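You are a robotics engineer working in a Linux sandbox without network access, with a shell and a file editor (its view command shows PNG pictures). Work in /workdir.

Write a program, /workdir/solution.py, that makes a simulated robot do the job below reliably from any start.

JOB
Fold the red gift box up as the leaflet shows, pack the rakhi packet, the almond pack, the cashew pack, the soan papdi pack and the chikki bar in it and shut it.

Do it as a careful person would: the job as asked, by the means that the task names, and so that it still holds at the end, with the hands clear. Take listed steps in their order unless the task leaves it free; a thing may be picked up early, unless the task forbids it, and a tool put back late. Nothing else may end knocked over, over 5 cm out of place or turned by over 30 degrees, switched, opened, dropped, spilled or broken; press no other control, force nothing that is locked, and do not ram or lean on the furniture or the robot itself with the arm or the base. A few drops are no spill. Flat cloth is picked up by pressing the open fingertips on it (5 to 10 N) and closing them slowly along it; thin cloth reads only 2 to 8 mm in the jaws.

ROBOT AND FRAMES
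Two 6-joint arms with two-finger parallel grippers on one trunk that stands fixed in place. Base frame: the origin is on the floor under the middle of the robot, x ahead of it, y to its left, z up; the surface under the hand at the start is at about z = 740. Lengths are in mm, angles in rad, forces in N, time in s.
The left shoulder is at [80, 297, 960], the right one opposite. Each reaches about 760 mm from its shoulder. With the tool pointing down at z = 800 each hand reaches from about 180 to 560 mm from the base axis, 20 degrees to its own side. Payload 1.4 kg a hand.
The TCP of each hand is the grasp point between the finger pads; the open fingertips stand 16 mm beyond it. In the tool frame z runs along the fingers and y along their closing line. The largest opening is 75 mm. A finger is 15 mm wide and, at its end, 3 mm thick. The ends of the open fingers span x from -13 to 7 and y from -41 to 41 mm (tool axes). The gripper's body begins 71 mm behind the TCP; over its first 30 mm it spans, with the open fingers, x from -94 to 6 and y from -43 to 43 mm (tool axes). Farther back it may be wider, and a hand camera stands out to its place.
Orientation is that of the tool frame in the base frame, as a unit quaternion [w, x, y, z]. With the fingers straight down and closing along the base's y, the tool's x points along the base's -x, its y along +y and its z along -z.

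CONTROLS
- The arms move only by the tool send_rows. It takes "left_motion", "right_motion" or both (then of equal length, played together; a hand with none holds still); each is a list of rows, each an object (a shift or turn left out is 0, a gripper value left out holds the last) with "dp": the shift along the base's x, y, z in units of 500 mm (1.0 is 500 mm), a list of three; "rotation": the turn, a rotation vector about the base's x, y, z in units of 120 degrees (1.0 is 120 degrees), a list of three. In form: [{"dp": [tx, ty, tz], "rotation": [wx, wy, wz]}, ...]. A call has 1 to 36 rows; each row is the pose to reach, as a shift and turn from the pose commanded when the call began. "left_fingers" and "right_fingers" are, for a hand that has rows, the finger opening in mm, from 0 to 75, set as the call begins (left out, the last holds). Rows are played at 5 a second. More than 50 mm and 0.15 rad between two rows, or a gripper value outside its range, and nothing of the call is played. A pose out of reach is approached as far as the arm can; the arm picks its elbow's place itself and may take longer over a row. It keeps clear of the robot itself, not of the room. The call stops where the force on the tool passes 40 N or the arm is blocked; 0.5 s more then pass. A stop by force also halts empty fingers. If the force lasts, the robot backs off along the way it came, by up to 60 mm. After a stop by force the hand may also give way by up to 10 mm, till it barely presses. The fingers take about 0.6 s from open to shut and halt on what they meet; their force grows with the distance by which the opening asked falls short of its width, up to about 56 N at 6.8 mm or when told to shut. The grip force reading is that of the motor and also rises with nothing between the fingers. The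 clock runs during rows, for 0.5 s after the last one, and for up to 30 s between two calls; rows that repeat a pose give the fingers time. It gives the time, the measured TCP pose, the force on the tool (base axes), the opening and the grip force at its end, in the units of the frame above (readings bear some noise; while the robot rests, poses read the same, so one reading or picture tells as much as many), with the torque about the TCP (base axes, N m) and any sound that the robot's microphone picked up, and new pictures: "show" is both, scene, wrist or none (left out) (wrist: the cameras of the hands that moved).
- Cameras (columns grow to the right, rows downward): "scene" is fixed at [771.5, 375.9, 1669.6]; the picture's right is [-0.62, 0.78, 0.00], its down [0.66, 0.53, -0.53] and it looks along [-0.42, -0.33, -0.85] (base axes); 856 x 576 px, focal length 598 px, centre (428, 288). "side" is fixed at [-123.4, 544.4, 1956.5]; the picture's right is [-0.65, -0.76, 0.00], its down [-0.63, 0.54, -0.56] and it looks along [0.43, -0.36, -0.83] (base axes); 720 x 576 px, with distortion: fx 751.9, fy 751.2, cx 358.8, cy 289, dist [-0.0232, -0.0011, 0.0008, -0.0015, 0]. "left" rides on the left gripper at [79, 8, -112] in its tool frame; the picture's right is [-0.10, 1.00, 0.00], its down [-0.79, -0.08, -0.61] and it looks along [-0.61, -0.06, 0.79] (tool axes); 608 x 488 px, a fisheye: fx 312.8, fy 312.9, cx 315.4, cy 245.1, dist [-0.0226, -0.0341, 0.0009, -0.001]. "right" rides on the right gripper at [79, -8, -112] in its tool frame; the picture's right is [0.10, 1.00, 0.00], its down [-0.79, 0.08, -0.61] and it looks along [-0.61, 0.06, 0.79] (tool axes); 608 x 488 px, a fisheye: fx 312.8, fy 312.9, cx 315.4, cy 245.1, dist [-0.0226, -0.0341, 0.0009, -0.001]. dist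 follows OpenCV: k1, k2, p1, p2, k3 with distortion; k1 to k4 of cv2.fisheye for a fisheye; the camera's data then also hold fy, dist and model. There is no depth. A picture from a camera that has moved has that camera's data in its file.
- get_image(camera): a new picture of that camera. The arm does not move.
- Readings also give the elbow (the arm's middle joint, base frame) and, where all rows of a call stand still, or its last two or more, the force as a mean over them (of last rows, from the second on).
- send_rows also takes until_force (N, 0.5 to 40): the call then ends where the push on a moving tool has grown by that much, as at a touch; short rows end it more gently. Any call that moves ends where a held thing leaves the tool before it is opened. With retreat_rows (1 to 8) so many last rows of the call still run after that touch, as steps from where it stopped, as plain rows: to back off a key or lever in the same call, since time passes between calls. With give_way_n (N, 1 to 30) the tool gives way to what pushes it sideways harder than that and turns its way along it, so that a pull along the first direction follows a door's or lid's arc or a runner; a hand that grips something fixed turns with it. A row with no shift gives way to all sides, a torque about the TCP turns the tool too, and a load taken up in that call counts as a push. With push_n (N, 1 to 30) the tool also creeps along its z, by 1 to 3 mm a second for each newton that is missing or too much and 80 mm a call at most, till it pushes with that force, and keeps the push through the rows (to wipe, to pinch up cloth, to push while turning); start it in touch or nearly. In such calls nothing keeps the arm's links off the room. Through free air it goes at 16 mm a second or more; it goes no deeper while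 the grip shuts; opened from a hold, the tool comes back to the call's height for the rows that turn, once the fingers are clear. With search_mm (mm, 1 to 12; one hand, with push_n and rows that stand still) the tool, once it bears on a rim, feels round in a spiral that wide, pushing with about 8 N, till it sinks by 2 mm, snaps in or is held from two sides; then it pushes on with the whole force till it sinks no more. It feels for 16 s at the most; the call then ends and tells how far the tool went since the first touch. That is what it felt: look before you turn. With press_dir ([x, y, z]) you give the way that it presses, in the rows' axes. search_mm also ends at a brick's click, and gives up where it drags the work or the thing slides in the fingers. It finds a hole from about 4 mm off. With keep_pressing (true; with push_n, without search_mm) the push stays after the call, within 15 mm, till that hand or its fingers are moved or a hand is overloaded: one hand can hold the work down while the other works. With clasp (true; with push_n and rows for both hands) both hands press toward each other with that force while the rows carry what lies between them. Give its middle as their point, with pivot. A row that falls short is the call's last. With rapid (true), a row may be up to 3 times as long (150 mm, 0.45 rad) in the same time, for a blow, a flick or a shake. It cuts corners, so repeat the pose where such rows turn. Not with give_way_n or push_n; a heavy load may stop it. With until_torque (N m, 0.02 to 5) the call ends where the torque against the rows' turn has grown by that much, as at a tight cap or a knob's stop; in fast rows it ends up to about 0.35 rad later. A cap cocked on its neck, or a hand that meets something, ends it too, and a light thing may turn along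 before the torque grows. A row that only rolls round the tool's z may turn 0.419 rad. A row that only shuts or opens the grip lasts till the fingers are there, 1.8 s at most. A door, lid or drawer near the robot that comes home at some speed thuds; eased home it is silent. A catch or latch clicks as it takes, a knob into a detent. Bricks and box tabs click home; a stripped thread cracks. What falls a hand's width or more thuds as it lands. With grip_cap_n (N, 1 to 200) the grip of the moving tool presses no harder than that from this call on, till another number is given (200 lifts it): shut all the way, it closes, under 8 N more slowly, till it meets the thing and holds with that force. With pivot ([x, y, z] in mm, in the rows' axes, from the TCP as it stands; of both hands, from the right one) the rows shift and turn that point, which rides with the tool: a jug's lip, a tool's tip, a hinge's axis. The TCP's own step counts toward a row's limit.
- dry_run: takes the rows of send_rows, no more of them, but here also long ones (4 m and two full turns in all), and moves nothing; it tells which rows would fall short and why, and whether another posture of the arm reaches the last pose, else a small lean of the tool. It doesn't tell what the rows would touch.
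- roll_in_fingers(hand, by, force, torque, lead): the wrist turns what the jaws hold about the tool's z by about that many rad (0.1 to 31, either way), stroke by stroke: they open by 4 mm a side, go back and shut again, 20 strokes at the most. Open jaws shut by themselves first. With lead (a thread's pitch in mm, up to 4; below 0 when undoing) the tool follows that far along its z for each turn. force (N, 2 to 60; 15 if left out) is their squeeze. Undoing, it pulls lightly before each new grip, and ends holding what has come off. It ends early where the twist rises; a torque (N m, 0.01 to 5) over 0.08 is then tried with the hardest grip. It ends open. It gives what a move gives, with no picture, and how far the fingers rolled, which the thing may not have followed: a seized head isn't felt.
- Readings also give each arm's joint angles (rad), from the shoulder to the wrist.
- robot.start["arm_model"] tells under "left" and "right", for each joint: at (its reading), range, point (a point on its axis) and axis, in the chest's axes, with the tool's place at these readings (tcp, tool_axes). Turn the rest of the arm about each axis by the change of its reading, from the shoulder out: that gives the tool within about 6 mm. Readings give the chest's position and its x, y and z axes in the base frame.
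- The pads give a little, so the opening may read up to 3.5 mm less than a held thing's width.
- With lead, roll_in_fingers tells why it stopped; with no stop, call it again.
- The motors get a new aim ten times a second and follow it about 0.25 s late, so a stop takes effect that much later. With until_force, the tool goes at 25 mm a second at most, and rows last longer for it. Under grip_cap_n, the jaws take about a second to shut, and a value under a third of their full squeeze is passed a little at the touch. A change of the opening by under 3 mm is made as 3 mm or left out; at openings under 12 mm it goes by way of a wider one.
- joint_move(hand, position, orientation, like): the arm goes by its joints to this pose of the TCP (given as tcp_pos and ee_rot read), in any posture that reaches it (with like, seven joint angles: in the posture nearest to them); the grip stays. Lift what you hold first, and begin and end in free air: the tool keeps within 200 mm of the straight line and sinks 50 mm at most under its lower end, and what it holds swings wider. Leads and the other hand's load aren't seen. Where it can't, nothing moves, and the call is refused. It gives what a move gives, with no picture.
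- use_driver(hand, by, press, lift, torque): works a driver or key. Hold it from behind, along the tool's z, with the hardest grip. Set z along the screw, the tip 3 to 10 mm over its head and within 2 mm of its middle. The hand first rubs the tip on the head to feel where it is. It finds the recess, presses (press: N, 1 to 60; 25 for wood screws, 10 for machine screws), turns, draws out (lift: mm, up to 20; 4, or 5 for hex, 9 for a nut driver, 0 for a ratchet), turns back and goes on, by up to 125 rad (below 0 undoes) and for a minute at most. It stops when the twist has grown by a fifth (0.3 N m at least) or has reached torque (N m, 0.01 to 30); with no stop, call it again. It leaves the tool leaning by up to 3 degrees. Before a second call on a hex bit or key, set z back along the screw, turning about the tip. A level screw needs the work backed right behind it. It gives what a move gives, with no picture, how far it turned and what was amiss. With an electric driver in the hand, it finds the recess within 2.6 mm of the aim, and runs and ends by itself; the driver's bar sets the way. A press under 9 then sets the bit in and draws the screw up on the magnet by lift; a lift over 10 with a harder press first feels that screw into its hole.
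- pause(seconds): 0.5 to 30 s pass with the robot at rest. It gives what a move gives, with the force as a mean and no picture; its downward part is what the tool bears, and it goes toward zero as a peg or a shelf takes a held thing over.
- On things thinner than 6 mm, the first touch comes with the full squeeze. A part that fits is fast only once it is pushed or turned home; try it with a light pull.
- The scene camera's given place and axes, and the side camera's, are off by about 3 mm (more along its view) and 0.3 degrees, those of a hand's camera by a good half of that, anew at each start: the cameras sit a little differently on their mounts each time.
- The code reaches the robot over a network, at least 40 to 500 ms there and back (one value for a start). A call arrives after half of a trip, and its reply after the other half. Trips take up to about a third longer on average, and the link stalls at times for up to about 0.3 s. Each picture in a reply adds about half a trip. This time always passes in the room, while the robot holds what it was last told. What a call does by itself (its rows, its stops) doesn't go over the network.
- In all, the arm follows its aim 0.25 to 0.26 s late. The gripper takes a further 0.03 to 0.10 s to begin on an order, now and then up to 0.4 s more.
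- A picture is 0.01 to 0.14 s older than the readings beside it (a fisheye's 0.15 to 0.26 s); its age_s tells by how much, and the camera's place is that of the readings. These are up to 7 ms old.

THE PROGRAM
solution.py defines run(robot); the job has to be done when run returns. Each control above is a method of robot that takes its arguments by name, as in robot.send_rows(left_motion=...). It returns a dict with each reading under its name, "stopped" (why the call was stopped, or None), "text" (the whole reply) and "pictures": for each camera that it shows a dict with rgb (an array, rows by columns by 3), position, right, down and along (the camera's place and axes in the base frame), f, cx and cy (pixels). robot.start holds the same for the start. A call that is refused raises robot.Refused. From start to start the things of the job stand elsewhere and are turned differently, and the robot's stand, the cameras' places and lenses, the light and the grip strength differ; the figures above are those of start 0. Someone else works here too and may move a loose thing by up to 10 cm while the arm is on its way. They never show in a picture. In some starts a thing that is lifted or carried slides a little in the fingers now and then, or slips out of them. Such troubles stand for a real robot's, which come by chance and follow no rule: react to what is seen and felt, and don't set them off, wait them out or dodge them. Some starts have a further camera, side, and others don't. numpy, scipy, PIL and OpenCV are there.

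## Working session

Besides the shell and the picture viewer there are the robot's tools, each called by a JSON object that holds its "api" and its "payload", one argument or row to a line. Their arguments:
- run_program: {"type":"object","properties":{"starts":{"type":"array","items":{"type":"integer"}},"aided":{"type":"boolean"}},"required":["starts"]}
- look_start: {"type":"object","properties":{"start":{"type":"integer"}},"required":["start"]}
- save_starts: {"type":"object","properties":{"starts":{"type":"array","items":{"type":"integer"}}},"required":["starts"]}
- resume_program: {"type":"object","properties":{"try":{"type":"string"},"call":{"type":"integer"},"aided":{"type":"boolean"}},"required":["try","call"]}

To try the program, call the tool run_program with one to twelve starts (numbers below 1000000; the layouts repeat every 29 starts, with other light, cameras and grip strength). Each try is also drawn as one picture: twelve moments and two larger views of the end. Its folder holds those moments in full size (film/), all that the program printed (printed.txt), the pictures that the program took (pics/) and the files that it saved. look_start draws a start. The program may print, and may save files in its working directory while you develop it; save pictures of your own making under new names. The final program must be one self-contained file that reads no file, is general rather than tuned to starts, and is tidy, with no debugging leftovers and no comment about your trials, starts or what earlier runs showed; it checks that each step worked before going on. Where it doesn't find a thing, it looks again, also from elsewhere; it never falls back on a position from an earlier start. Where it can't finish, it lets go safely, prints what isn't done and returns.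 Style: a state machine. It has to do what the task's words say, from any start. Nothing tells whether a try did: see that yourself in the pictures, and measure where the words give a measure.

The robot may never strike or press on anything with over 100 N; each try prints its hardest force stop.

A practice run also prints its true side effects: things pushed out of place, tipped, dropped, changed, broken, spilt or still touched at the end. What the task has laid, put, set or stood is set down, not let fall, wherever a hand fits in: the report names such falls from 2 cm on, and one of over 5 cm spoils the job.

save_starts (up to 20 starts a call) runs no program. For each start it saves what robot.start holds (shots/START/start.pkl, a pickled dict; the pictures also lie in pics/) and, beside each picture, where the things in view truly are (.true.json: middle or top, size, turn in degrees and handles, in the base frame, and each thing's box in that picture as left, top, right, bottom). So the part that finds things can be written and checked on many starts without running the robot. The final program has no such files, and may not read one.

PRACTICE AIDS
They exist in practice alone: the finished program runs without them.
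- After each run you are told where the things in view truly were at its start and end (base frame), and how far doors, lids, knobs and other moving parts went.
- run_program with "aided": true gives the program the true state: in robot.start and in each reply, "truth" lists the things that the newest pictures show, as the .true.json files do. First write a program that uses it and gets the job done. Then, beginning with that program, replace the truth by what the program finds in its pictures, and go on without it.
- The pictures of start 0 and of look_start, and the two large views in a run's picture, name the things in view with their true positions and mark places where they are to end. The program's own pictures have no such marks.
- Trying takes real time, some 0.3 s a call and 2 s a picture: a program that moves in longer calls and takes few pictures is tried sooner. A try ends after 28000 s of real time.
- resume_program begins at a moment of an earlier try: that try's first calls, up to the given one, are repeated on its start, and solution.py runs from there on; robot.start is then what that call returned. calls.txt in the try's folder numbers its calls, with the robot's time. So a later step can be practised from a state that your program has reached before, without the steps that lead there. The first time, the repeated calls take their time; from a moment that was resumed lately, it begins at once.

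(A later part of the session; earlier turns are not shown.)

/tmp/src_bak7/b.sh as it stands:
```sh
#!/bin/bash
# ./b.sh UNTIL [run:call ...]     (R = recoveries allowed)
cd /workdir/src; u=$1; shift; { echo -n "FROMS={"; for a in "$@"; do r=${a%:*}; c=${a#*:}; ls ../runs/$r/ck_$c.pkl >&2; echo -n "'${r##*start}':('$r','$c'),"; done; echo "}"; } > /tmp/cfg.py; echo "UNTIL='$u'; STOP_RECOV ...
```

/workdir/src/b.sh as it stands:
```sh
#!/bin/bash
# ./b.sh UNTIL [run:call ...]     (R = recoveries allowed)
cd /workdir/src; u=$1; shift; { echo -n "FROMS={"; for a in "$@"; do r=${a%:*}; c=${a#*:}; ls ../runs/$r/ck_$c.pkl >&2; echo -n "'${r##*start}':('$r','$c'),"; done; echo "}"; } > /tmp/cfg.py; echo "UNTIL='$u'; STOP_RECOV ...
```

```bash
cd /workdir/src; cat h_fold.py
```

```text
from g_steps import *  #DEV
# ---------------------------------------------------------------- working the card

SLIDE_SHARE = 0.68  # of the way that the fingertips go, the blank under them follows about this much


def legs(path, count):
    """The indices of a path in so many parts; between two, the trailing arm catches up."""
    return np.array_split(np.arange(len(path)), count)


class Folder(Planner):
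    """The steps that move and bend the carton."""

    def edge(self, name, hinge):
        """The lower corner of a panel's free edge, in the frame of the crease that is to bend."""
        panel = PANELS[name]
        point = place(self.tracker.frames()[name] @ panel.crease, (panel.length, 0, -CARD / 2))
        return local(self.rig.origin(hinge), point) * (1, 0, 1)

    def slide(self, target):
        """Presses both hands on the blank and slides it to a pose."""
        move = blend(np.eye(4), np.linalg.inv(self.tracker.box) @ target, np.array([0.9 / SLIDE_SHARE]), np.zeros(3))[0]
        plans = self.take_up(slide_step(move))
        self.press(plans[0])
        count = int(norm(move[:3, 3]) / 12 + abs(heading_of(move)) / 0.06) + 3
        path, paths = self.tracker.box @ blend(np.eye(4), move, np.linspace(0, 1, count), np.zeros(3)), {}
        for plan in plans:
            poses = path @ plan.poses[1]
            pushes = (0.45 * unit(np.gradient(place(poses, plan.tip), axis=0)) - Z) * plan.step.force
            paths[plan.arm] = plan.arm.rows(self.tracker.joints(plan.arm.hand, poses)[0], pushes, plan.tip)
        grips = [local(self.tracker.box, place(plan.arm.pose, plan.tip)) for plan in plans]
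        self.rig.play(paths)
        for plan in plans: note("slid", "floor", plan.arm)  #DEV
        ends = [place(plan.arm.pose, plan.tip) for plan in plans]
        heading = np.arctan2(*(ends[1] - ends[0])[1::-1]) - np.arctan2(*(grips[1] - grips[0])[1::-1])
        moved = frame(np.mean(ends, 0), about(Z, heading), np.mean(grips, 0))
        moved = blend(self.tracker.box, moved, np.array([SLIDE_SHARE]), np.zeros(3))[0]
        self.tracker.assume([0, 1, 2], [*moved[:2, 3], heading_of(moved)], [4 + norm(move[:3, 3]) / 8] * 2 + [0.06])
        log("predicted", self.tracker.x[:2], deg(self.tracker.x[2]))  #DEV
        self.let_go(plans[0])
        self.let_go(plans[1], rest=1, look=True)

    def drag(self, target):
        """Pinches a standing side and slides the carton to a pose."""
        start = self.tracker.box
        plan = self.take_up(drag_step(self.tracker.angles, np.linalg.inv(start) @ target))[0]
        arm, poses = plan.arm, plan.at(plan.poses)
        arm.approach(poses[0], plan.tip)
        arm.glide(plan.at(plan.poses[1]), tip=plan.tip, step=15, rest=0)
        arm.stay(4, fingers=0, cap=20)
        note("pinch", plan.name, arm, plan.tip)  #DEV
        grasp = np.linalg.inv(self.tracker.box) @ arm.pose
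        arm.glide(poses[2:-1], tip=plan.tip, step=16, turn=0.07)
        arm.settle()
        note("dragged", "floor", arm)  #DEV
        arm.stay(2, fingers=30)
        moved = arm.pose @ np.linalg.inv(grasp)
        self.tracker.assume([0, 1, 2], [*moved[:2, 3], heading_of(moved)], [6, 6, 0.07])
        self.tracker.assume_fold(plan.name, self.tracker.angles[plan.name], rad(6))
        log("predicted", self.tracker.x[:2], deg(self.tracker.x[2]))  #DEV
        arm.rise(75, look=True)

    def pry(self, name):
        """Lifts a flat panel's edge: one finger holds its parent down, the other nips the edge; the hand leans in."""
        plan = self.take_up(pry_step(name))[0]
        arm, outer, length = plan.arm, plan.tip, PANELS[name].length
        middle, inner = outer * (1, 0, 1), outer * (1, -(length + 5) / plan.opening, 1)
        arm.approach(plan.at(shifted(plan.poses[1], Z * 12)), middle)
        reached = 0.0
        with suppress(Stopped):
            arm.glide(plan.at([plan.poses[1]] * 2), [NO_FORCE, -Z * 9], middle, step=6, rest=0)
            note("land", name, arm, outer)  #DEV
            arm.stay(2, fingers=length + 7)
            arm.glide(arm.pose, -Z * 22, middle, rest=0)
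            note("seat", name, arm, outer * (1, arm.opening / plan.opening, 1))  #DEV
            pivot, seated, axis = place(arm.pose, inner), arm.pose[:3, :3], self.rig.origin(name)[:3, 1]
            arm.glide(arm.pose, -Z * 24, inner * (1, 0.7, 1), rest=0)
            arm.stay(2, fingers=length - 4, cap=13)
            note("nip", name, arm, outer * (1, arm.opening / plan.opening, 1))  #DEV
            for leans in rad(np.linspace(2, 38 if name == "inner" else 31, 18)).reshape(3, -1):
                if arm.squeeze < 2.5 or arm.opening < length - 3:
                    break
                arm.glide(frame(np.tile(pivot, (6, 1)), about(axis, -leans) @ seated, inner), -Z * 24, inner, rest=0)
                reached = leans[-1] * (1.15 if arm.squeeze > 2.5 else 0.85)
                note(f"lean {deg(reached):.0f}", name, arm, inner)  #DEV
        arm.glide(arm.goal, tip=inner, rest=0, fingers=arm.opening + 6)
        self.tracker.loosen(4)
        for panel, share in (("top", 0.45), ("inner", 0.55)) if name == "inner" else ((name, 1),):
            self.tracker.assume_fold(panel, max(self.tracker.angles[panel], rest_angle(reached * share)), rad(4))
        arm.glide([shifted(arm.goal, Z * 25), plan.at(shifted(plan.poses[0], -X * 15))], look=True)

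    def fold(self, name, hinge, last):
        """Hooks a fingerpad under a lifted edge and carries it round, while the other hand holds the carton."""
        plan, holder = self.take_up(fold_step(name, hinge, self.edge(name, hinge), self.tracker.angles, last))
        arm = plan.arm

        def poses(points):
            return plan.at(frame(points + Y * plan.along, plan.R, plan.tip))

        arm.approach(plan.at(shifted(plan.poses[1], Z * 14)), plan.tip)
        points, forces = sweep(self.edge(name, hinge), hinge, self.tracker.angles[hinge], last, plan.lean)
        forces = forces @ self.rig.origin(hinge)[:3, :3].T
        landing = -Z * 2.5 * (points[0, 2] < 2)
        hooking = points[0] + [(9, 0, 4), (5, 0, 0), (0, 0, 0)]
        arm.glide(poses(hooking), [NO_FORCE, landing, forces[0] + landing], plan.tip, step=6, rest=0)
        note("hook", hinge, arm, plan.tip)  #DEV
        for part in legs(points, 2):
            arm.glide(poses(points[part]), forces[part], plan.tip, rest=0)
            note("sweep", hinge, arm, plan.tip)  #DEV
        if last > rad(150):
            arm.glide(poses(points[-1] - Z * 3), forces[-1] - Z * (0 if "side" in name else 5), plan.tip, rest=0)
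            note("more", hinge, arm, plan.tip)  #DEV
        rest = max(rest_angle(last) + rad(5), self.tracker.angles[hinge])
        turned = np.unwrap(np.arctan2(points[:, 2], points[:, 0]))
        back = np.flatnonzero(turned > turned[-1] - (last - rest) - rad(14))[::-2]
        away = points[back[-1]] * 1.1 + X * 5
        easing = np.minimum(np.linspace(0.8, 0, len(back)), 4 / norm(forces[back]))[:, None] * forces[back]
        retreat = np.vstack([points[back], away, away + Z * 35])
        arm.glide(poses(retreat), [*easing, NO_FORCE, NO_FORCE], plan.tip, rest=0)
        self.tracker.loosen(1)
        self.tracker.assume_fold(hinge, rest, rad(6))
        if "side" in name:
            for ear in family(name)[1:]:
                self.tracker.assume_fold(ear, -rad(33), rad(10))
        self.let_go(holder)
        arm.rise(20, look=True)

    def fold_ear(self, name):
        """Sweeps a finger round an ear's crease, low down so that the side keeps its angle, till the ear stays in."""
        plan, holder = self.take_up(ear_step(name, self.tracker.angles[name]))
        arm = plan.arm
        arm.approach(plan.hover(), plan.tip)
        poses, tip, forces = ear_sweep(name, self.tracker.angles[name], *plan.style)
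        poses, forces = plan.at(poses), forces @ self.tracker.box[:3, :3].T
        arm.glide(poses[0], tip=tip, step=15, rest=0)
        note("down", name, arm, None)  #DEV
        for part in legs(poses, 2):
            arm.glide(poses[part], forces[part], tip, step=14, turn=0.14, rest=0)
            note("sweep", name, arm, None)  #DEV
        back = poses[:-12:-2]
        arm.glide([*back, shifted(back[-1], Z * 65)], tip=tip, rest=0)
        side = PANELS[name].parent
        self.tracker.loosen(1)
        self.tracker.assume_fold(name, rad(87), rad(6))
        self.tracker.assume_fold(side, self.tracker.angles[side] - rad(4), rad(5))
        self.let_go(holder)
        arm.stay(look=True)

    def straighten(self, name, angle, push=0):
        """Pinches a standing panel, which leaves it parallel to the fingers; with a push, they slide down it."""
        plan = self.take_up(pinch_step(name, angle, (-22, 0, 22), 12))[0]
        arm = plan.arm
        arm.glide(plan.at(plan.poses[1]), tip=plan.tip, step=15, rest=0)
        arm.stay(6 if push else 4, fingers=0, cap=8 if push else 12)
        note("pinch", name, arm, plan.tip)  #DEV
        if push:
            arm.glide([shifted(arm.goal, -Z * 6)] * 2, [-Z * push, NO_FORCE], plan.tip, step=3, rest=0)
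            note("pushed", name, arm, plan.tip)  #DEV
        arm.stay(1, fingers=30)
        self.tracker.loosen(3)
        self.tracker.assume_fold(name, angle - rad(2), rad(4))
        arm.rise(75, look=True)

    def tuck(self):
        """Pushes the raised front strip up, over and down, and closes the fingers on the double wall."""
        plan, holder = self.take_up(tuck_step(self.tracker.angles))
        arm, turn = plan.arm, self.rig.origin("front")[:3, :3].T
        arm.approach(plan.at(plan.poses[1]), plan.tip)
        points, forces = tuck_sweep(self.tracker.angles)
        for part in legs(points, 3):
            arm.glide(plan.at(frame(points[part], plan.R, plan.tip)), forces[part] @ turn, plan.tip, step=10, rest=0)
            note("sweep", "front", arm, plan.tip)  #DEV

        def move(opening, outer, height, lean, push, **how):
            """Takes the outer fingertip that far from the front wall, and the inner one to that height."""
            R = stance(rad(lean), plan.side, plan.tilt)
            tip = lowest_corner(R, plan.side * opening / 2)
            pose = plan.at(frame((outer - opening, 0, height), R, tip))
            for _ in range(2):  # card that slips off a finger ends the call
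                with suppress(Stopped):
                    arm.glide(pose, -push * Z, tip, step=5, turn=0.06, **{"rest": 0, **how})
                    break
                if norm(arm.force) > 25:
                    break
            note("down", "front", arm, tip)  #DEV

        for opening, height, lean in ((45, 36, 8), (35, 28, 2), (35, 16, 0), (35, 5, 0)):
            move(opening, 1, height, lean, 4, fingers=opening, cap=25)
        move(9, 1, 6, -2, 2, fingers=0, cap=30, rest=3)
        for lean in (-7, -14):
            if arm.opening > 10.8:
                move(arm.opening, 1, 8, lean, 6, fingers=0, cap=35, rest=2)
        move(9, 1, 8, -2, 8, fingers=0, cap=8, rest=3)
        if arm.squeeze > 16:  # only in a light grip can the inner wall slide down
            move(9, 1, 8, -2, 2, fingers=13, rest=1)
            move(9, 1, 8, -2, 6, fingers=0, cap=8, rest=5)
        move(9, 1, 6, -2, 14, rest=2)
        move(9, 1, 8, -2, 2)
        move(60, 26, 14, 0, 0, fingers=66, rest=2)
        arm.rise(70)
        self.let_go(holder)
        self.tracker.loosen(4, rad(3))
        for name in ("front", "top", "inner", "fore+", "fore-", "side+", "side-"):
            self.tracker.assume_fold(name, np.pi / 2, rad(4))
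        arm.rise(35, look=True)

    def click(self):
        """Presses on the front wall, so that its tabs click into the floor."""
        plan = self.take_up(click_step())[0]
        plan.arm.approach(plan.hover(), plan.tip)
        self.press(plan)
        note("click", "front", plan.arm, plan.tip)  #DEV
        self.let_go(plan, rest=1, look=True)

    def lift_lid(self):
        """Takes the lid by a standing wing and raises it, which bends the back wall up."""
        plan, holder = self.take_up(lift_step(self.tracker.angles))
        arm = plan.arm
        arm.approach(plan.hover(), plan.tip)
        arm.glide(plan.at(plan.poses[1]), tip=plan.tip, step=15, rest=0)
        arm.stay(4, fingers=0, cap=10)
        note("pinch", "back", arm, plan.tip)  #DEV
        arm.glide(plan.at(plan.poses[2:]), Z * 0.8, plan.tip, step=15, turn=0.08, rest=0)
        note("lifted", "back", arm, plan.tip)  #DEV
        arm.glide(plan.at(plan.poses[:4:-1]), tip=plan.tip, step=20, rest=0)
        arm.stay(2, fingers=40)
        self.tracker.loosen(1.5, rad(2))
        self.tracker.assume_fold("back", rad(15), rad(4))
        arm.glide(arm.goal @ frame(-Z * 60), look=True)
        self.let_go(holder)

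    def shut(self):
        """Swings the lid down till it is ajar, lets the other hand push its flap in, and presses it home."""
        plan, guide = self.take_up(shut_step(self.tracker.angles))
        arm, pushes = plan.arm, plan.pushes @ self.tracker.box[:3, :3].T
        guide.arm.approach(guide.hover(), guide.tip)
        guide.arm.glide(guide.at(guide.poses[1]), tip=guide.tip, step=10, rest=0)
        note("stop", "front", guide.arm, guide.tip)  #DEV
        arm.glide(plan.at(plan.poses[1]), tip=plan.tip, rest=0)
        arm.glide(plan.at(plan.poses[2:-5]), pushes[:-5], plan.tip, step=12, rest=0)
        note("ajar", "back", arm, plan.tip)  #DEV
        self.tracker.loosen(2)
        self.tracker.assume_fold("back", rad(89), rad(2))
        self.tracker.assume_fold("lid", LID_AJAR - rad(92), rad(3))
        expected = self.rig.origin("flap")[2, 3]
        guide.arm.glide(guide.at(guide.poses[2:4]), tip=guide.tip, step=12, look=True)
        guide.arm.settle()
        first = shifted(guide.at(guide.poses[4]), Z * np.clip(self.rig.origin("flap")[2, 3] - expected, -8, 0))
        inward = -2 * self.rig.origin("front")[:3, 0]
        guide.arm.glide(first, inward, guide.tip, step=6, rest=0)
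        note("push", "front", guide.arm, guide.tip); note("push", "back", arm, plan.tip)  #DEV
        t = np.linspace(0, 1, 9)[1:]
        self.rig.play({hand: hand.rows(self.tracker.joints(hand.hand, blend(hand.goal, last, t, tip))[0], push, tip)
                       for hand, last, push, tip in ((arm, plan.at(plan.poses[-3]), pushes[-3], plan.tip),
                                                     (guide.arm, guide.at(guide.poses[5]), inward, guide.tip))})
        note("in", "front", guide.arm, guide.tip); note("in", "back", arm, plan.tip)  #DEV
        guided = guide.arm.height < 81  # else the finger rides on the lid
        for _ in range(4):
            if guided and arm.height > 76.5:  # the flap is not yet well behind the wall
                arm.glide(arm.goal, arm.push - 0.8 * Z, plan.tip)
                note("deeper", "back", arm, plan.tip)  #DEV
        guide.arm.glide(guide.at(guide.poses[6]), tip=guide.tip, step=12, rest=0)
        note("out", "back", arm, plan.tip)  #DEV
        if guided:
            arm.glide(plan.at(plan.poses[-2:]), -Z * max(norm(arm.push), 3.5), plan.tip, step=6)
        note("light", "back", arm, plan.tip)  #DEV
        if arm.height < 56:  # else the flap stands on the wall, and a press would bend it
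            arm.glide(arm.goal, -Z * 12, plan.tip, rest=2)
            note("home", "back", arm, plan.tip)  #DEV
            angles = dict.fromkeys(LID, np.pi / 2)
        else:
            arm.glide(plan.at(plan.poses[-5:1:-1]), tip=plan.tip, step=15, rest=0)
            angles = {"back": rad(50), "lid": rad(48)}
        for name, angle in angles.items():
            self.tracker.assume_fold(name, angle, rad(4))
        self.tracker.loosen(4)
        self.let_go(plan, rest=1, look=True)
        note("free", "back", arm, plan.tip)  #DEV
```

```bash
cd /workdir/src; R=6 ./b.sh END; cat dg.sh; cat x_dev.py | head -80
```

```text
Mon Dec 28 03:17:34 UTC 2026
#!/bin/bash
cd /workdir/src; date; n=${1:-$(ls ../runs | tail -1 | cut -c1-3)}; for d in ../runs/${n}_*; do python3 digest.py $d/out.txt ${d##*start} ${2:-900}; done
import pickle,time,os,io
np.set_printoptions(precision=1,suppress=True,linewidth=220,legacy='1.25')
RIG=None; N=[0]
TN={'front':'front wall','top':'wall top','inner':'inner wall','back':'back wall','lid':'lid','flap':'lid flap'}
for s_,w_ in(('+','right'),('-','left')): TN.update({'side'+s_:w_+' side','fore'+s_:w_+' front ear','aft'+s_:w_+' back ear','wing'+s_:w_+' lid wing'})
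def log(*a):
    with open('out.txt','a') as f: print(N[0],*a,file=f)
def truth(r): return {x['name'].replace('red gift box ',''):x for x in (r['truth']['things'] if isinstance(r['truth'],dict) else r['truth'])} if 'truth' in r else {}
def tang(r): t=truth(r); return {k:t[v]['now'] for k,v in TN.items() if v in t and 'now' in t[v]}
def astr(A): return ' '.join(f'{k}={v:.0f}' for k,v in A.items() if abs(v)>1.5)
def tpose(t): return frame(t['centre'],about(Z,rad(t['yaw'])))
def perr(p):
    t=truth(RIG.reply).get(p.name); m=90 if p.size[0]==p.size[1] else 180
    return t and f"err {p.pose[:3,3]-t['centre']} {(deg(heading_of(p.pose))-t['yaw']+m/2)%m-m/2:.0f} tilt {t['tilt']}"
def record(rig,order,r):
    N[0]+=1
    d={k:v for k,v in rig.reply.items() if k not in('pictures','arm_model')}
    d['pictures']={c:{**p,'rgb':cv2.imencode('.jpg',p['rgb'],[cv2.IMWRITE_JPEG_QUALITY,97,cv2.IMWRITE_JPEG_SAMPLING_FACTOR,cv2.IMWRITE_JPEG_SAMPLING_FACTOR_444])[1]} for c,p in (r.get('pictures') or {}).items()}
    d['n']=N[0]; d['tag']=''; d['kw']={k:v for k,v in order.items() if 'motion' not in k}
    if d['pictures']: d['state']=rig.tracker.snapshot(); d['packs']={k:(p.pose,p.size) for k,p in rig.packs.items()}; d['furniture']=dict(rig.furniture)
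    with open('log.pkl','ab') as f: pickle.dump(d,f)
    for l in r.get('text','').split('\n'):
        if any(w in l.lower() for w in('click','thud','sound','crack','left the','slid')): log('HEARD',l[:150])
def seen(rig,view):
    A=tang(rig.reply); t=rig.tracker; b=truth(rig.reply).get('red gift box')
    if hasattr(view,'logged') or not rig.tracking: return
    view.logged=1
    bad=' '.join(f'{k}={deg(t.angles[k]):.0f}/{v:.0f}' for k,v in A.items() if abs(deg(t.angles[k])-v)>3.5)
    log('see',view.name,f'{view.found}/{view.expected}','LOW' if agreement([view])<.68 else '',b and (t.x[:2]-b['centre'][:2]),b and round(deg(wrap(t.x[2]-rad(b['yaw']))),1),bad)
def held(packer,arm,pack):
    pose,sh=packer.finder.fit_pack(pack,RIG.views[-1:]); t=truth(RIG.reply).get(pack.name); R=arm.pose[:3,:3].T
    log('  held fit',R@(pose[:3,3]-pack.pose[:3,3]),round(sh,2),'true',t and R@(t['centre']-pack.pose[:3,3]),t and t['tilt'])
def placed(packer,pack,plan): log('PLACED',pack.name,pack.pose[:3,3],'off',pack.pose[:3,3]-plan.at(plan.spot)[:3,3],'seat',pack.seat is not None and pack.seat[:3,3],perr(pack))
def note(tag,name,a,b=None):
    r=RIG.reply
    if isinstance(a,Plan):
        f=lambda p:f"{p.arm.hand} score {p.score:.2f} at {local(RIG.tracker.box,p.at(p.poses[1])[:3,3]).round()} z {p.at(p.poses[1])[:3,2].round(2).tolist()} x {p.at(p.poses[1])[:3,0].round(1).tolist()}"
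        log(f"t={r['time_s']:.0f}",tag.upper(),name,f(a),'' if b is None else f'| {f(b)} gap {b.gap:.0f}')
    else:
        H=RIG.origin(name) if b is not None else RIG.tracker.box; b=TIP if b is None else b
        bx=truth(r).get('red gift box',{})
        log(' ',tag,local(H,place(a.pose,b)),'aim',local(H,place(a.goal,b)),'w',a.opening,'g',a.squeeze,'F',(H[:3,:3].T@a.force).round(),'tr %.0f %.2f'%apart(a.sent,read_pose(a.hand,r)),astr({k:v for k,v in tang(r).items() if name in NAMES and k in family(name)+lineage(name) or name=='front' and k[:4] in('side','fore')}),bx.get('centre',''),bx.get('yaw',''),perr(RIG.packs[name]) if name in RIG.packs else '')
class Pk(pickle.Pickler):
    def persistent_id(s,o):
        if o is RIG.robot: return 'robot'
        if o is RIG.views: return 'views'
        if isinstance(o,State): return 'S'+o.name
        if isinstance(o,type) and globals().get(o.__name__) is o and o.__module__==__name__: return 'C'+o.__name__
class Up(pickle.Unpickler):
    def persistent_load(s,i): return s.robot if i=='robot' else [] if i=='views' else State[i[1:]] if i[0]=='S' else globals()[i[1:]]
def passing(job,state):
    if state is State.CLEAR or state is State.RECOVER:
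        RIG.reply={k:v for k,v in RIG.reply.items() if k!='pictures'}
        if not os.path.exists(f'ck_{N[0]}.pkl'):
            with open(f'ck_{N[0]}.pkl','wb') as f: Pk(f).dump((job,state))
            t=job.tracker; log('CK',job.stage.name,t.x[:2].round(),round(deg(wrap(t.x[2]))),astr({k:deg(v) for k,v in t.angles.items()}))
    if state is State.RECOVER and job.tries['recover']>=STOP_RECOVER: return State.WITHDRAW
    if state.name==UNTIL: return State.WITHDRAW
    if UNTIL=='ONE' and job.tries['tuck in the front']>=1: return State.WITHDRAW
    return state
def run(robot):
    global RIG
    FROM=FROMS.get(os.getcwd().split('start')[-1])
    if FROM:
        with open(f'/workdir/runs/{FROM[0]}/ck_{FROM[1]}.pkl','rb') as f: u=Up(f); u.robot=robot; job,state=u.load()
        N[0]=int(FROM[1]); RIG=job.rig; STOP_RECOVER_=job.tries['recover']=0
    else:
        job=Job(robot); RIG=job.rig; state=State.SURVEY; N[0]=-1; record(RIG,{},robot.start)
    job.run(state)
    log('END',job.stage.name,'t',RIG.reply['time_s'],dict(job.tries))
```

{"api": "run_program", "payload": {
  "starts": [1022,1023,1024,1025,1026,1027,1028,1029,1030,1031,1032,1033],
  "aided": true
}}

```text
start 1022: the program ran to its end; ended at 914 s after 460 calls; force stops 0; side effects: none; picture: runs/082_start1022/film.png
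truly, at the start (base frame, mm): red gift box middle [449.0, 114.0, 741.0], turned -164.0 degrees; rakhi packet middle [364.0, 400.0, 748.0], turned -158.0 degrees; red gift box inside top [449.0, 112.0, 743.0], turned -164.0 degrees; almond pack middle [496.0, 412.0, 750.0], turned 179.0 degrees; cashew pack middle [372.0, 296.0, 753.0], turned -99.0 degrees; soan papdi pack middle [513.0, 321.0, 752.0], turned 172.0 degrees; chikki bar middle [339.0, -257.0, 748.0], turned 132.0 degrees; red gift box right back ear middle [356.0, -29.0, 741.0], turned to 0.0 degrees (shut 90.0, open 0.0); red gift box right side middle [325.0, 79.0, 741.0], turned to -0.0 degrees (shut 90.0, open 0.0); red gift box right front ear middle [295.0, 188.0, 742.0], turned to -0.0 degrees (shut 90.0, open 0.0); red gift box right lid wing middle [396.0, -134.0, 741.0], turned to 0.0 degrees (shut 90.0, open 0.0); red gift box back wall middle [479.0, 4.0, 741.0], turned to 0.0 degrees (shut 90.0, open 0.0); red gift box lid middle [508.0, -100.0, 741.0], turned to 0.0 degrees (shut 90.0, open 0.0); red gift box front wall middle [419.0, 223.0, 741.0], turned to -0.0 degrees (shut 90.0, open 0.0); red gift box wall top middle [411.0, 252.0, 741.0], turned to -0.0 degrees (shut 90.0, open 0.0); red gift box inner wall middle [403.0, 280.0, 741.0], turned to 0.0 degrees (shut 90.0, open 0.0)
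truly, at the end (base frame, mm): red gift box wall top middle [380.0, 130.0, 794.0], turned to 90.8 degrees (shut 90.0, open 0.0); red gift box front wall middle [380.0, 133.0, 768.0], turned to 89.5 degrees (shut 90.0, open 0.0); red gift box inner wall middle [380.0, 126.0, 768.0], turned to 88.4 degrees (shut 90.0, open 0.0); red gift box lid flap middle [381.0, 122.0, 771.0], turned to 87.0 degrees (shut 90.0, open 0.0); red gift box lid middle [384.0, 39.0, 794.0], turned to 92.8 degrees (shut 90.0, open 0.0); red gift box right back ear middle [316.0, -40.0, 768.0], turned to 89.5 degrees (shut 90.0, open 0.0); red gift box right side middle [282.0, 42.0, 768.0], turned to 89.6 degrees (shut 90.0, open 0.0); red gift box right lid wing middle [288.0, 38.0, 773.0], turned to 91.3 degrees (shut 90.0, open 0.0); red gift box back wall middle [388.0, -41.0, 768.0], turned to 87.7 degrees (shut 90.0, open 0.0); red gift box left lid wing middle [479.0, 47.0, 773.0], turned to 94.5 degrees (shut 90.0, open 0.0); red gift box left side middle [486.0, 51.0, 768.0], turned to 89.6 degrees (shut 90.0, open 0.0)
truly, parts that move: red gift box right back ear turns from 90 (shut) to 0 (open) degrees: 0 at the start, -77.4 to 170.5 on the way, 89.5 at the end; red gift box right side turns from 90 (shut) to 0 (open) degrees: -0 at the start, -0 to 161.5 on the way, 89.6 at the end; red gift box right front ear turns from 90 (shut) to 0 (open) degrees: -0 at the start, -78.8 to 171.5 on the way, 89.6 at the end; red gift box right lid wing turns from 90 (shut) to 0 (open) degrees: 0 at the start, 0 to 172 on the way, 91.3 at the end; red gift box back wall turns from 90 (shut) to 0 (open) degrees: 0 at the start, -3.6 to 90.5 on the way, 87.7 at the end; red gift box lid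 turns from 90 (shut) to 0 (open) degrees: 0 at the start, -1.4 to 93.4 on the way, 92.8 at the end; red gift box front wall turns from 90 (shut) to 0 (open) degrees: -0 at the start, -0.2 to 90.5 on the way, 89.5 at the end; red gift box wall top turns from 90 (shut) to 0 (open) degrees: -0 at the start, -0 to 97.3 on the way, 90.8 at the end
The box is folded, packed and shut.

start 1023: the program ran to its end; ended at 886 s after 468 calls; force stops 1, the hardest at 40 N; side effects: none; picture: runs/082_start1023/film.png
truly, at the start (base frame, mm): red gift box middle [331.0, -85.0, 741.0], turned -159.0 degrees; rakhi packet middle [543.0, 63.0, 748.0], turned 50.0 degrees; red gift box inside top [332.0, -86.0, 743.0], turned -159.0 degrees; almond pack middle [413.0, 304.0, 750.0], turned 106.0 degrees; cashew pack middle [303.0, 227.0, 750.0], turned -6.0 degrees; soan papdi pack middle [412.0, 195.0, 750.0], turned 126.0 degrees; chikki bar middle [468.0, -501.0, 748.0], turned 75.0 degrees; red gift box inner wall middle [268.0, 76.0, 741.0], turned to -0.0 degrees (shut 90.0, open 0.0); red gift box wall top middle [279.0, 48.0, 741.0], turned to -0.0 degrees (shut 90.0, open 0.0); red gift box back wall middle [372.0, -190.0, 741.0], turned to -0.0 degrees (shut 90.0, open 0.0); red gift box right side middle [212.0, -132.0, 741.0], turned to 0.0 degrees (shut 90.0, open 0.0); red gift box front wall middle [290.0, 21.0, 741.0], turned to -0.0 degrees (shut 90.0, open 0.0); red gift box left front ear middle [409.0, 66.0, 741.0], turned to -0.0 degrees (shut 90.0, open 0.0); red gift box right back ear middle [253.0, -236.0, 741.0], turned to 0.0 degrees (shut 90.0, open 0.0); red gift box left side middle [450.0, -38.0, 741.0], turned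 to 0.0 degrees (shut 90.0, open 0.0); red gift box right front ear middle [171.0, -27.0, 741.0], turned to -0.0 degrees (shut 90.0, open 0.0)
truly, at the end (base frame, mm): red gift box wall top middle [378.0, 131.0, 795.0], turned to 82.5 degrees (shut 90.0, open 0.0); red gift box front wall middle [378.0, 135.0, 768.0], turned to 89.5 degrees (shut 90.0, open 0.0); red gift box inner wall middle [379.0, 127.0, 769.0], turned to 96.7 degrees (shut 90.0, open 0.0); red gift box lid flap middle [379.0, 123.0, 767.0], turned to 85.6 degrees (shut 90.0, open 0.0); red gift box lid middle [381.0, 41.0, 792.0], turned to 94.3 degrees (shut 90.0, open 0.0); red gift box right side middle [280.0, 44.0, 768.0], turned to 89.7 degrees (shut 90.0, open 0.0); red gift box right lid wing middle [285.0, 40.0, 771.0], turned to 91.1 degrees (shut 90.0, open 0.0); red gift box right back ear middle [312.0, -38.0, 768.0], turned to 89.5 degrees (shut 90.0, open 0.0); red gift box back wall middle [384.0, -40.0, 768.0], turned to 87.8 degrees (shut 90.0, open 0.0); red gift box left lid wing middle [477.0, 47.0, 771.0], turned to 94.6 degrees (shut 90.0, open 0.0); red gift box left side middle [483.0, 51.0, 768.0], turned to 89.7 degrees (shut 90.0, open 0.0)
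truly, parts that move: red gift box inner wall turns from 90 (shut) to 0 (open) degrees: -0 at the start, -0 to 110.3 on the way, 96.7 at the end; red gift box wall top turns from 90 (shut) to 0 (open) degrees: -0 at the start, -1.1 to 97.6 on the way, 82.5 at the end; red gift box back wall turns from 90 (shut) to 0 (open) degrees: -0 at the start, -4.4 to 90.5 on the way, 87.8 at the end; red gift box right side turns from 90 (shut) to 0 (open) degrees: 0 at the start, 0 to 161.3 on the way, 89.7 at the end; red gift box front wall turns from 90 (shut) to 0 (open) degrees: -0 at the start, -0.2 to 90.5 on the way, 89.5 at the end; red gift box left front ear turns from 90 (shut) to 0 (open) degrees: -0 at the start, -75.8 to 167.9 on the way, 89.6 at the end; red gift box right back ear turns from 90 (shut) to 0 (open) degrees: 0 at the start, -74.9 to 170.2 on the way, 89.5 at the end; red gift box left side turns from 90 (shut) to 0 (open) degrees: 0 at the start, 0 to 160.6 on the way, 89.7 at the end
The box is folded, packed and shut.

start 1024: the program ran to its end; ended at 1050 s after 535 calls; force stops 1, the hardest at 40 N; side effects: none; picture: runs/082_start1024/film.png
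truly, at the start (base frame, mm): red gift box middle [505.0, 154.0, 741.0], turned -175.0 degrees; rakhi packet middle [477.0, 357.0, 751.0], turned -43.0 degrees; red gift box inside top [505.0, 152.0, 743.0], turned -175.0 degrees; almond pack middle [462.0, 487.0, 750.0], turned 60.0 degrees; cashew pack middle [766.0, 411.0, 750.0], turned 24.0 degrees; soan papdi pack middle [655.0, 414.0, 750.0], turned -145.0 degrees; chikki bar middle [678.0, -257.0, 748.0], turned 119.0 degrees; red gift box right back ear middle [387.0, 31.0, 741.0], turned to 0.0 degrees (shut 90.0, open 0.0); red gift box right front ear middle [368.0, 255.0, 741.0], turned to -0.0 degrees (shut 90.0, open 0.0); red gift box right lid wing middle [406.0, -80.0, 741.0], turned to 0.0 degrees (shut 90.0, open 0.0); red gift box inner wall middle [491.0, 326.0, 741.0], turned to 0.0 degrees (shut 90.0, open 0.0); red gift box wall top middle [493.0, 296.0, 741.0], turned to -0.0 degrees (shut 90.0, open 0.0); red gift box right side middle [377.0, 143.0, 741.0], turned to 0.0 degrees (shut 90.0, open 0.0); red gift box front wall middle [496.0, 266.0, 741.0], turned to -0.0 degrees (shut 90.0, open 0.0); red gift box back wall middle [514.0, 41.0, 741.0], turned to 0.0 degrees (shut 90.0, open 0.0); red gift box lid middle [523.0, -67.0, 741.0], turned to 0.0 degrees (shut 90.0, open 0.0)
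truly, at the end (base frame, mm): red gift box wall top middle [401.0, 128.0, 794.0], turned to 92.1 degrees (shut 90.0, open 0.0); red gift box front wall middle [401.0, 131.0, 768.0], turned to 89.5 degrees (shut 90.0, open 0.0); red gift box inner wall middle [401.0, 124.0, 768.0], turned to 87.1 degrees (shut 90.0, open 0.0); red gift box lid flap middle [401.0, 119.0, 769.0], turned to 86.2 degrees (shut 90.0, open 0.0); red gift box right side middle [300.0, 44.0, 768.0], turned to 89.9 degrees (shut 90.0, open 0.0); red gift box right lid wing middle [306.0, 40.0, 772.0], turned to 93.2 degrees (shut 90.0, open 0.0); red gift box lid middle [401.0, 37.0, 793.0], turned to 93.6 degrees (shut 90.0, open 0.0); red gift box back wall middle [402.0, -43.0, 768.0], turned to 87.7 degrees (shut 90.0, open 0.0); red gift box left lid wing middle [497.0, 41.0, 772.0], turned to 94.8 degrees (shut 90.0, open 0.0); red gift box left side middle [503.0, 45.0, 768.0], turned to 89.7 degrees (shut 90.0, open 0.0)
truly, parts that move: red gift box right back ear turns from 90 (shut) to 0 (open) degrees: 0 at the start, -78.8 to 171.1 on the way, 89.5 at the end; red gift box right front ear turns from 90 (shut) to 0 (open) degrees: -0 at the start, -76.7 to 171.8 on the way, 89.6 at the end; red gift box right lid wing turns from 90 (shut) to 0 (open) degrees: 0 at the start, 0 to 172 on the way, 93.2 at the end; red gift box inner wall turns from 90 (shut) to 0 (open) degrees: 0 at the start, -0.3 to 109.6 on the way, 87.1 at the end; red gift box wall top turns from 90 (shut) to 0 (open) degrees: -0 at the start, -0 to 97.6 on the way, 92.1 at the end; red gift box right side turns from 90 (shut) to 0 (open) degrees: 0 at the start, -0.3 to 161.6 on the way, 89.9 at the end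; red gift box front wall turns from 90 (shut) to 0 (open) degrees: -0 at the start, -0.3 to 90.6 on the way, 89.5 at the end; red gift box back wall turns from 90 (shut) to 0 (open) degrees: 0 at the start, -2.8 to 90.5 on the way, 87.7 at the end
Trouble: stopped in row 4 (right hand): the force on the tool passed its limit at 40 N (the readings are from after the stop); the commanded pose is now the measured one
The box is folded, packed and shut.

start 1025: the program ran to its end; ended at 877 s after 445 calls; force stops 0; side effects: none; picture: runs/082_start1025/film.png
truly, at the start (base frame, mm): red gift box middle [482.0, 2.0, 741.0], turned 169.0 degrees; rakhi packet middle [415.0, 275.0, 748.0], turned -87.0 degrees; red gift box inside top [481.0, 0.0, 743.0], turned 169.0 degrees; almond pack middle [443.0, 381.0, 750.0], turned -19.0 degrees; cashew pack middle [498.0, 270.0, 750.0], turned 142.0 degrees; soan papdi pack middle [628.0, 300.0, 750.0], turned -95.0 degrees; chikki bar middle [649.0, -441.0, 748.0], turned -111.0 degrees; red gift box right back ear middle [335.0, -84.0, 741.0], turned to 0.0 degrees (shut 90.0, open 0.0); red gift box right lid wing middle [323.0, -196.0, 741.0], turned to 0.0 degrees (shut 90.0, open 0.0); red gift box right side middle [356.0, 27.0, 741.0], turned to 0.0 degrees (shut 90.0, open 0.0); red gift box back wall middle [460.0, -109.0, 741.0], turned to -0.0 degrees (shut 90.0, open 0.0); red gift box lid middle [440.0, -215.0, 741.0], turned to -0.0 degrees (shut 90.0, open 0.0); red gift box right front ear middle [378.0, 137.0, 741.0], turned to -0.0 degrees (shut 90.0, open 0.0); red gift box lid flap middle [420.0, -317.0, 741.0], turned to 0.0 degrees (shut 90.0, open 0.0); red gift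 box left back ear middle [586.0, -133.0, 741.0], turned to 0.0 degrees (shut 90.0, open 0.0); red gift box inner wall middle [515.0, 171.0, 741.0], turned to -0.0 degrees (shut 90.0, open 0.0)
truly, at the end (base frame, mm): red gift box wall top middle [406.0, 133.0, 795.0], turned to 81.0 degrees (shut 90.0, open 0.0); red gift box front wall middle [406.0, 136.0, 768.0], turned to 89.5 degrees (shut 90.0, open 0.0); red gift box inner wall middle [406.0, 129.0, 770.0], turned to 98.2 degrees (shut 90.0, open 0.0); red gift box lid flap middle [406.0, 124.0, 767.0], turned to 85.6 degrees (shut 90.0, open 0.0); red gift box right side middle [306.0, 48.0, 768.0], turned to 89.7 degrees (shut 90.0, open 0.0); red gift box right lid wing middle [311.0, 43.0, 771.0], turned to 93.0 degrees (shut 90.0, open 0.0); red gift box lid middle [407.0, 42.0, 792.0], turned to 94.3 degrees (shut 90.0, open 0.0); red gift box right back ear middle [336.0, -35.0, 768.0], turned to 89.5 degrees (shut 90.0, open 0.0); red gift box back wall middle [408.0, -39.0, 768.0], turned to 87.8 degrees (shut 90.0, open 0.0); red gift box left lid wing middle [503.0, 46.0, 771.0], turned to 94.9 degrees (shut 90.0, open 0.0); red gift box left side middle [509.0, 50.0, 768.0], turned to 89.7 degrees (shut 90.0, open 0.0)
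truly, parts that move: red gift box right back ear turns from 90 (shut) to 0 (open) degrees: 0 at the start, -75.3 to 172 on the way, 89.5 at the end; red gift box right lid wing turns from 90 (shut) to 0 (open) degrees: 0 at the start, 0 to 172 on the way, 93 at the end; red gift box right side turns from 90 (shut) to 0 (open) degrees: 0 at the start, 0 to 161.4 on the way, 89.7 at the end; red gift box back wall turns from 90 (shut) to 0 (open) degrees: -0 at the start, -3.2 to 90.5 on the way, 87.8 at the end; red gift box lid turns from 90 (shut) to 0 (open) degrees: -0 at the start, -1.3 to 94.4 on the way, 94.3 at the end; red gift box right front ear turns from 90 (shut) to 0 (open) degrees: -0 at the start, -78.9 to 168.5 on the way, 89.6 at the end; red gift box lid flap turns from 90 (shut) to 0 (open) degrees: 0 at the start, 0 to 149.3 on the way, 85.6 at the end; red gift box left back ear turns from 90 (shut) to 0 (open) degrees: 0 at the start, -74.8 to 165 on the way, 84.7 at the end
The box is folded, packed and shut.

start 1026: the program ran to its end; ended at 1204 s after 632 calls; force stops 0; side effects: none; picture: runs/082_start1026/film.png
truly, at the start (base frame, mm): red gift box middle [498.0, 4.0, 742.0], turned 142.0 degrees; rakhi packet middle [706.0, 250.0, 748.0], turned 27.0 degrees; red gift box inside top [497.0, 3.0, 743.0], turned 142.0 degrees; almond pack middle [370.0, 219.0, 750.0], turned -59.0 degrees; cashew pack middle [473.0, 288.0, 750.0], turned -145.0 degrees; soan papdi pack middle [461.0, 400.0, 750.0], turned -166.0 degrees; chikki bar middle [580.0, -465.0, 748.0], turned 11.0 degrees; red gift box right lid wing middle [266.0, -99.0, 742.0], turned to 0.0 degrees (shut 90.0, open 0.0); red gift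 box right back ear middle [328.0, -5.0, 742.0], turned to -0.0 degrees (shut 90.0, open 0.0); red gift box lid middle [361.0, -169.0, 742.0], turned to 0.1 degrees (shut 90.0, open 0.0); red gift box back wall middle [428.0, -85.0, 742.0], turned to -0.1 degrees (shut 90.0, open 0.0); red gift box lid flap middle [296.0, -251.0, 742.0], turned to -0.0 degrees (shut 90.0, open 0.0); red gift box right side middle [397.0, 84.0, 742.0], turned to -0.0 degrees (shut 90.0, open 0.0); red gift box left lid wing middle [451.0, -245.0, 742.0], turned to 0.0 degrees (shut 90.0, open 0.0); red gift box left back ear middle [528.0, -163.0, 742.0], turned to -0.0 degrees (shut 90.0, open 0.0); red gift box right front ear middle [467.0, 172.0, 742.0], turned to -0.0 degrees (shut 90.0, open 0.0)
truly, at the end (base frame, mm): red gift box middle [381.0, -71.0, 741.0], turned 168.0 degrees; cashew pack middle [343.0, -34.0, 753.0], turned 169.0 degrees; red gift box back wall middle [363.0, -157.0, 768.0], turned to 87.4 degrees (shut 90.0, open 0.0); red gift box lid middle [379.0, -78.0, 800.0], turned to 89.0 degrees (shut 90.0, open 0.0); red gift box right lid wing middle [286.0, -54.0, 779.0], turned to 92.0 degrees (shut 90.0, open 0.0); red gift box left lid wing middle [472.0, -92.0, 779.0], turned to 97.7 degrees (shut 90.0, open 0.0); red gift box right side middle [281.0, -50.0, 768.0], turned to 89.6 degrees (shut 90.0, open 0.0); red gift box left side middle [480.0, -91.0, 768.0], turned to 89.2 degrees (shut 90.0, open 0.0); red gift box wall top middle [397.0, 11.0, 795.0], turned to 81.9 degrees (shut 90.0, open 0.0); red gift box front wall middle [398.0, 14.0, 768.0], turned to 89.5 degrees (shut 90.0, open 0.0); red gift box lid flap middle [396.0, 3.0, 783.0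], turned to 90.0 degrees (shut 90.0, open 0.0)
truly, parts that move: red gift box right lid wing turns from 90 (shut) to 0 (open) degrees: 0 at the start, 0 to 172 on the way, 92 at the end; red gift box right back ear turns from 90 (shut) to 0 (open) degrees: -0 at the start, -75.7 to 161.4 on the way, 89.4 at the end; red gift box lid turns from 90 (shut) to 0 (open) degrees: 0.1 at the start, -1.3 to 93.8 on the way, 89 at the end; red gift box back wall turns from 90 (shut) to 0 (open) degrees: -0.1 at the start, -4.8 to 90.5 on the way, 87.4 at the end; red gift box lid flap turns from 90 (shut) to 0 (open) degrees: -0 at the start, -0 to 152.6 on the way, 90 at the end; red gift box right side turns from 90 (shut) to 0 (open) degrees: -0 at the start, -0 to 161.3 on the way, 89.6 at the end; red gift box left lid wing turns from 90 (shut) to 0 (open) degrees: 0 at the start, 0 to 172 on the way, 97.7 at the end; red gift box left back ear turns from 90 (shut) to 0 (open) degrees: -0 at the start, -63 to 166.5 on the way, 89.4 at the end
Trouble: the carton does not lie as expected
Trouble: the carton does not look as expected
Not done: shutting the lid

start 1027: the program ran to its end; ended at 845 s after 435 calls; force stops 0; side effects: none; picture: runs/082_start1027/film.png
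truly, at the start (base frame, mm): red gift box middle [408.0, 62.0, 742.0], turned -170.0 degrees; rakhi packet middle [321.0, 450.0, 748.0], turned -17.0 degrees; red gift box inside top [408.0, 60.0, 743.0], turned -170.0 degrees; almond pack middle [437.0, 437.0, 750.0], turned -163.0 degrees; cashew pack middle [535.0, 453.0, 750.0], turned -93.0 degrees; soan papdi pack middle [339.0, 312.0, 750.0], turned -61.0 degrees; chikki bar middle [442.0, -360.0, 748.0], turned -114.0 degrees; red gift box inner wall middle [377.0, 232.0, 742.0], turned to 0.0 degrees (shut 90.0, open 0.0); red gift box wall top middle [382.0, 203.0, 742.0], turned to -0.0 degrees (shut 90.0, open 0.0); red gift box front wall middle [387.0, 174.0, 742.0], turned to -0.0 degrees (shut 90.0, open 0.0); red gift box right front ear middle [262.0, 150.0, 742.0], turned to -0.0 degrees (shut 90.0, open 0.0); red gift box right lid wing middle [333.0, -180.0, 742.0], turned to 0.0 degrees (shut 90.0, open 0.0); red gift box lid flap middle [466.0, -257.0, 742.0], turned to -0.0 degrees (shut 90.0, open 0.0); red gift box left front ear middle [513.0, 196.0, 742.0], turned to -0.0 degrees (shut 90.0, open 0.0); red gift box lid middle [448.0, -156.0, 741.0], turned to 0.1 degrees (shut 90.0, open 0.0); red gift box right side middle [282.0, 39.0, 742.0], turned to -0.0 degrees (shut 90.0, open 0.0)
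truly, at the end (base frame, mm): red gift box wall top middle [382.0, 133.0, 795.0], turned to 80.5 degrees (shut 90.0, open 0.0); red gift box front wall middle [381.0, 136.0, 768.0], turned to 89.5 degrees (shut 90.0, open 0.0); red gift box inner wall middle [382.0, 129.0, 770.0], turned to 98.7 degrees (shut 90.0, open 0.0); red gift box lid flap middle [382.0, 125.0, 770.0], turned to 86.7 degrees (shut 90.0, open 0.0); red gift box lid middle [385.0, 42.0, 793.0], turned to 93.2 degrees (shut 90.0, open 0.0); red gift box right side middle [283.0, 46.0, 768.0], turned to 89.6 degrees (shut 90.0, open 0.0); red gift box right lid wing middle [289.0, 42.0, 773.0], turned to 91.4 degrees (shut 90.0, open 0.0); red gift box right back ear middle [316.0, -37.0, 768.0], turned to 89.5 degrees (shut 90.0, open 0.0); red gift box back wall middle [388.0, -38.0, 768.0], turned to 87.7 degrees (shut 90.0, open 0.0); red gift box left lid wing middle [480.0, 49.0, 773.0], turned to 95.0 degrees (shut 90.0, open 0.0); red gift box left side middle [486.0, 53.0, 768.0], turned to 89.6 degrees (shut 90.0, open 0.0)
truly, parts that move: red gift box inner wall turns from 90 (shut) to 0 (open) degrees: 0 at the start, -0.1 to 108.1 on the way, 98.7 at the end; red gift box wall top turns from 90 (shut) to 0 (open) degrees: -0 at the start, -0 to 97.5 on the way, 80.5 at the end; red gift box front wall turns from 90 (shut) to 0 (open) degrees: -0 at the start, -0.3 to 90.5 on the way, 89.5 at the end; red gift box right front ear turns from 90 (shut) to 0 (open) degrees: -0 at the start, -78.8 to 172 on the way, 89.6 at the end; red gift box right lid wing turns from 90 (shut) to 0 (open) degrees: 0 at the start, 0 to 172 on the way, 91.4 at the end; red gift box lid flap turns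 from 90 (shut) to 0 (open) degrees: -0 at the start, -0 to 152.1 on the way, 86.7 at the end; red gift box left front ear turns from 90 (shut) to 0 (open) degrees: -0 at the start, -76.8 to 169.3 on the way, 89.6 at the end; red gift box lid turns from 90 (shut) to 0 (open) degrees: 0.1 at the start, -1.2 to 93.6 on the way, 93.2 at the end
Trouble: no free way for the right arm
The box is folded, packed and shut.

start 1028: the program ran to its end; ended at 1000 s after 487 calls; force stops 0; side effects: none; picture: runs/082_start1028/film.png
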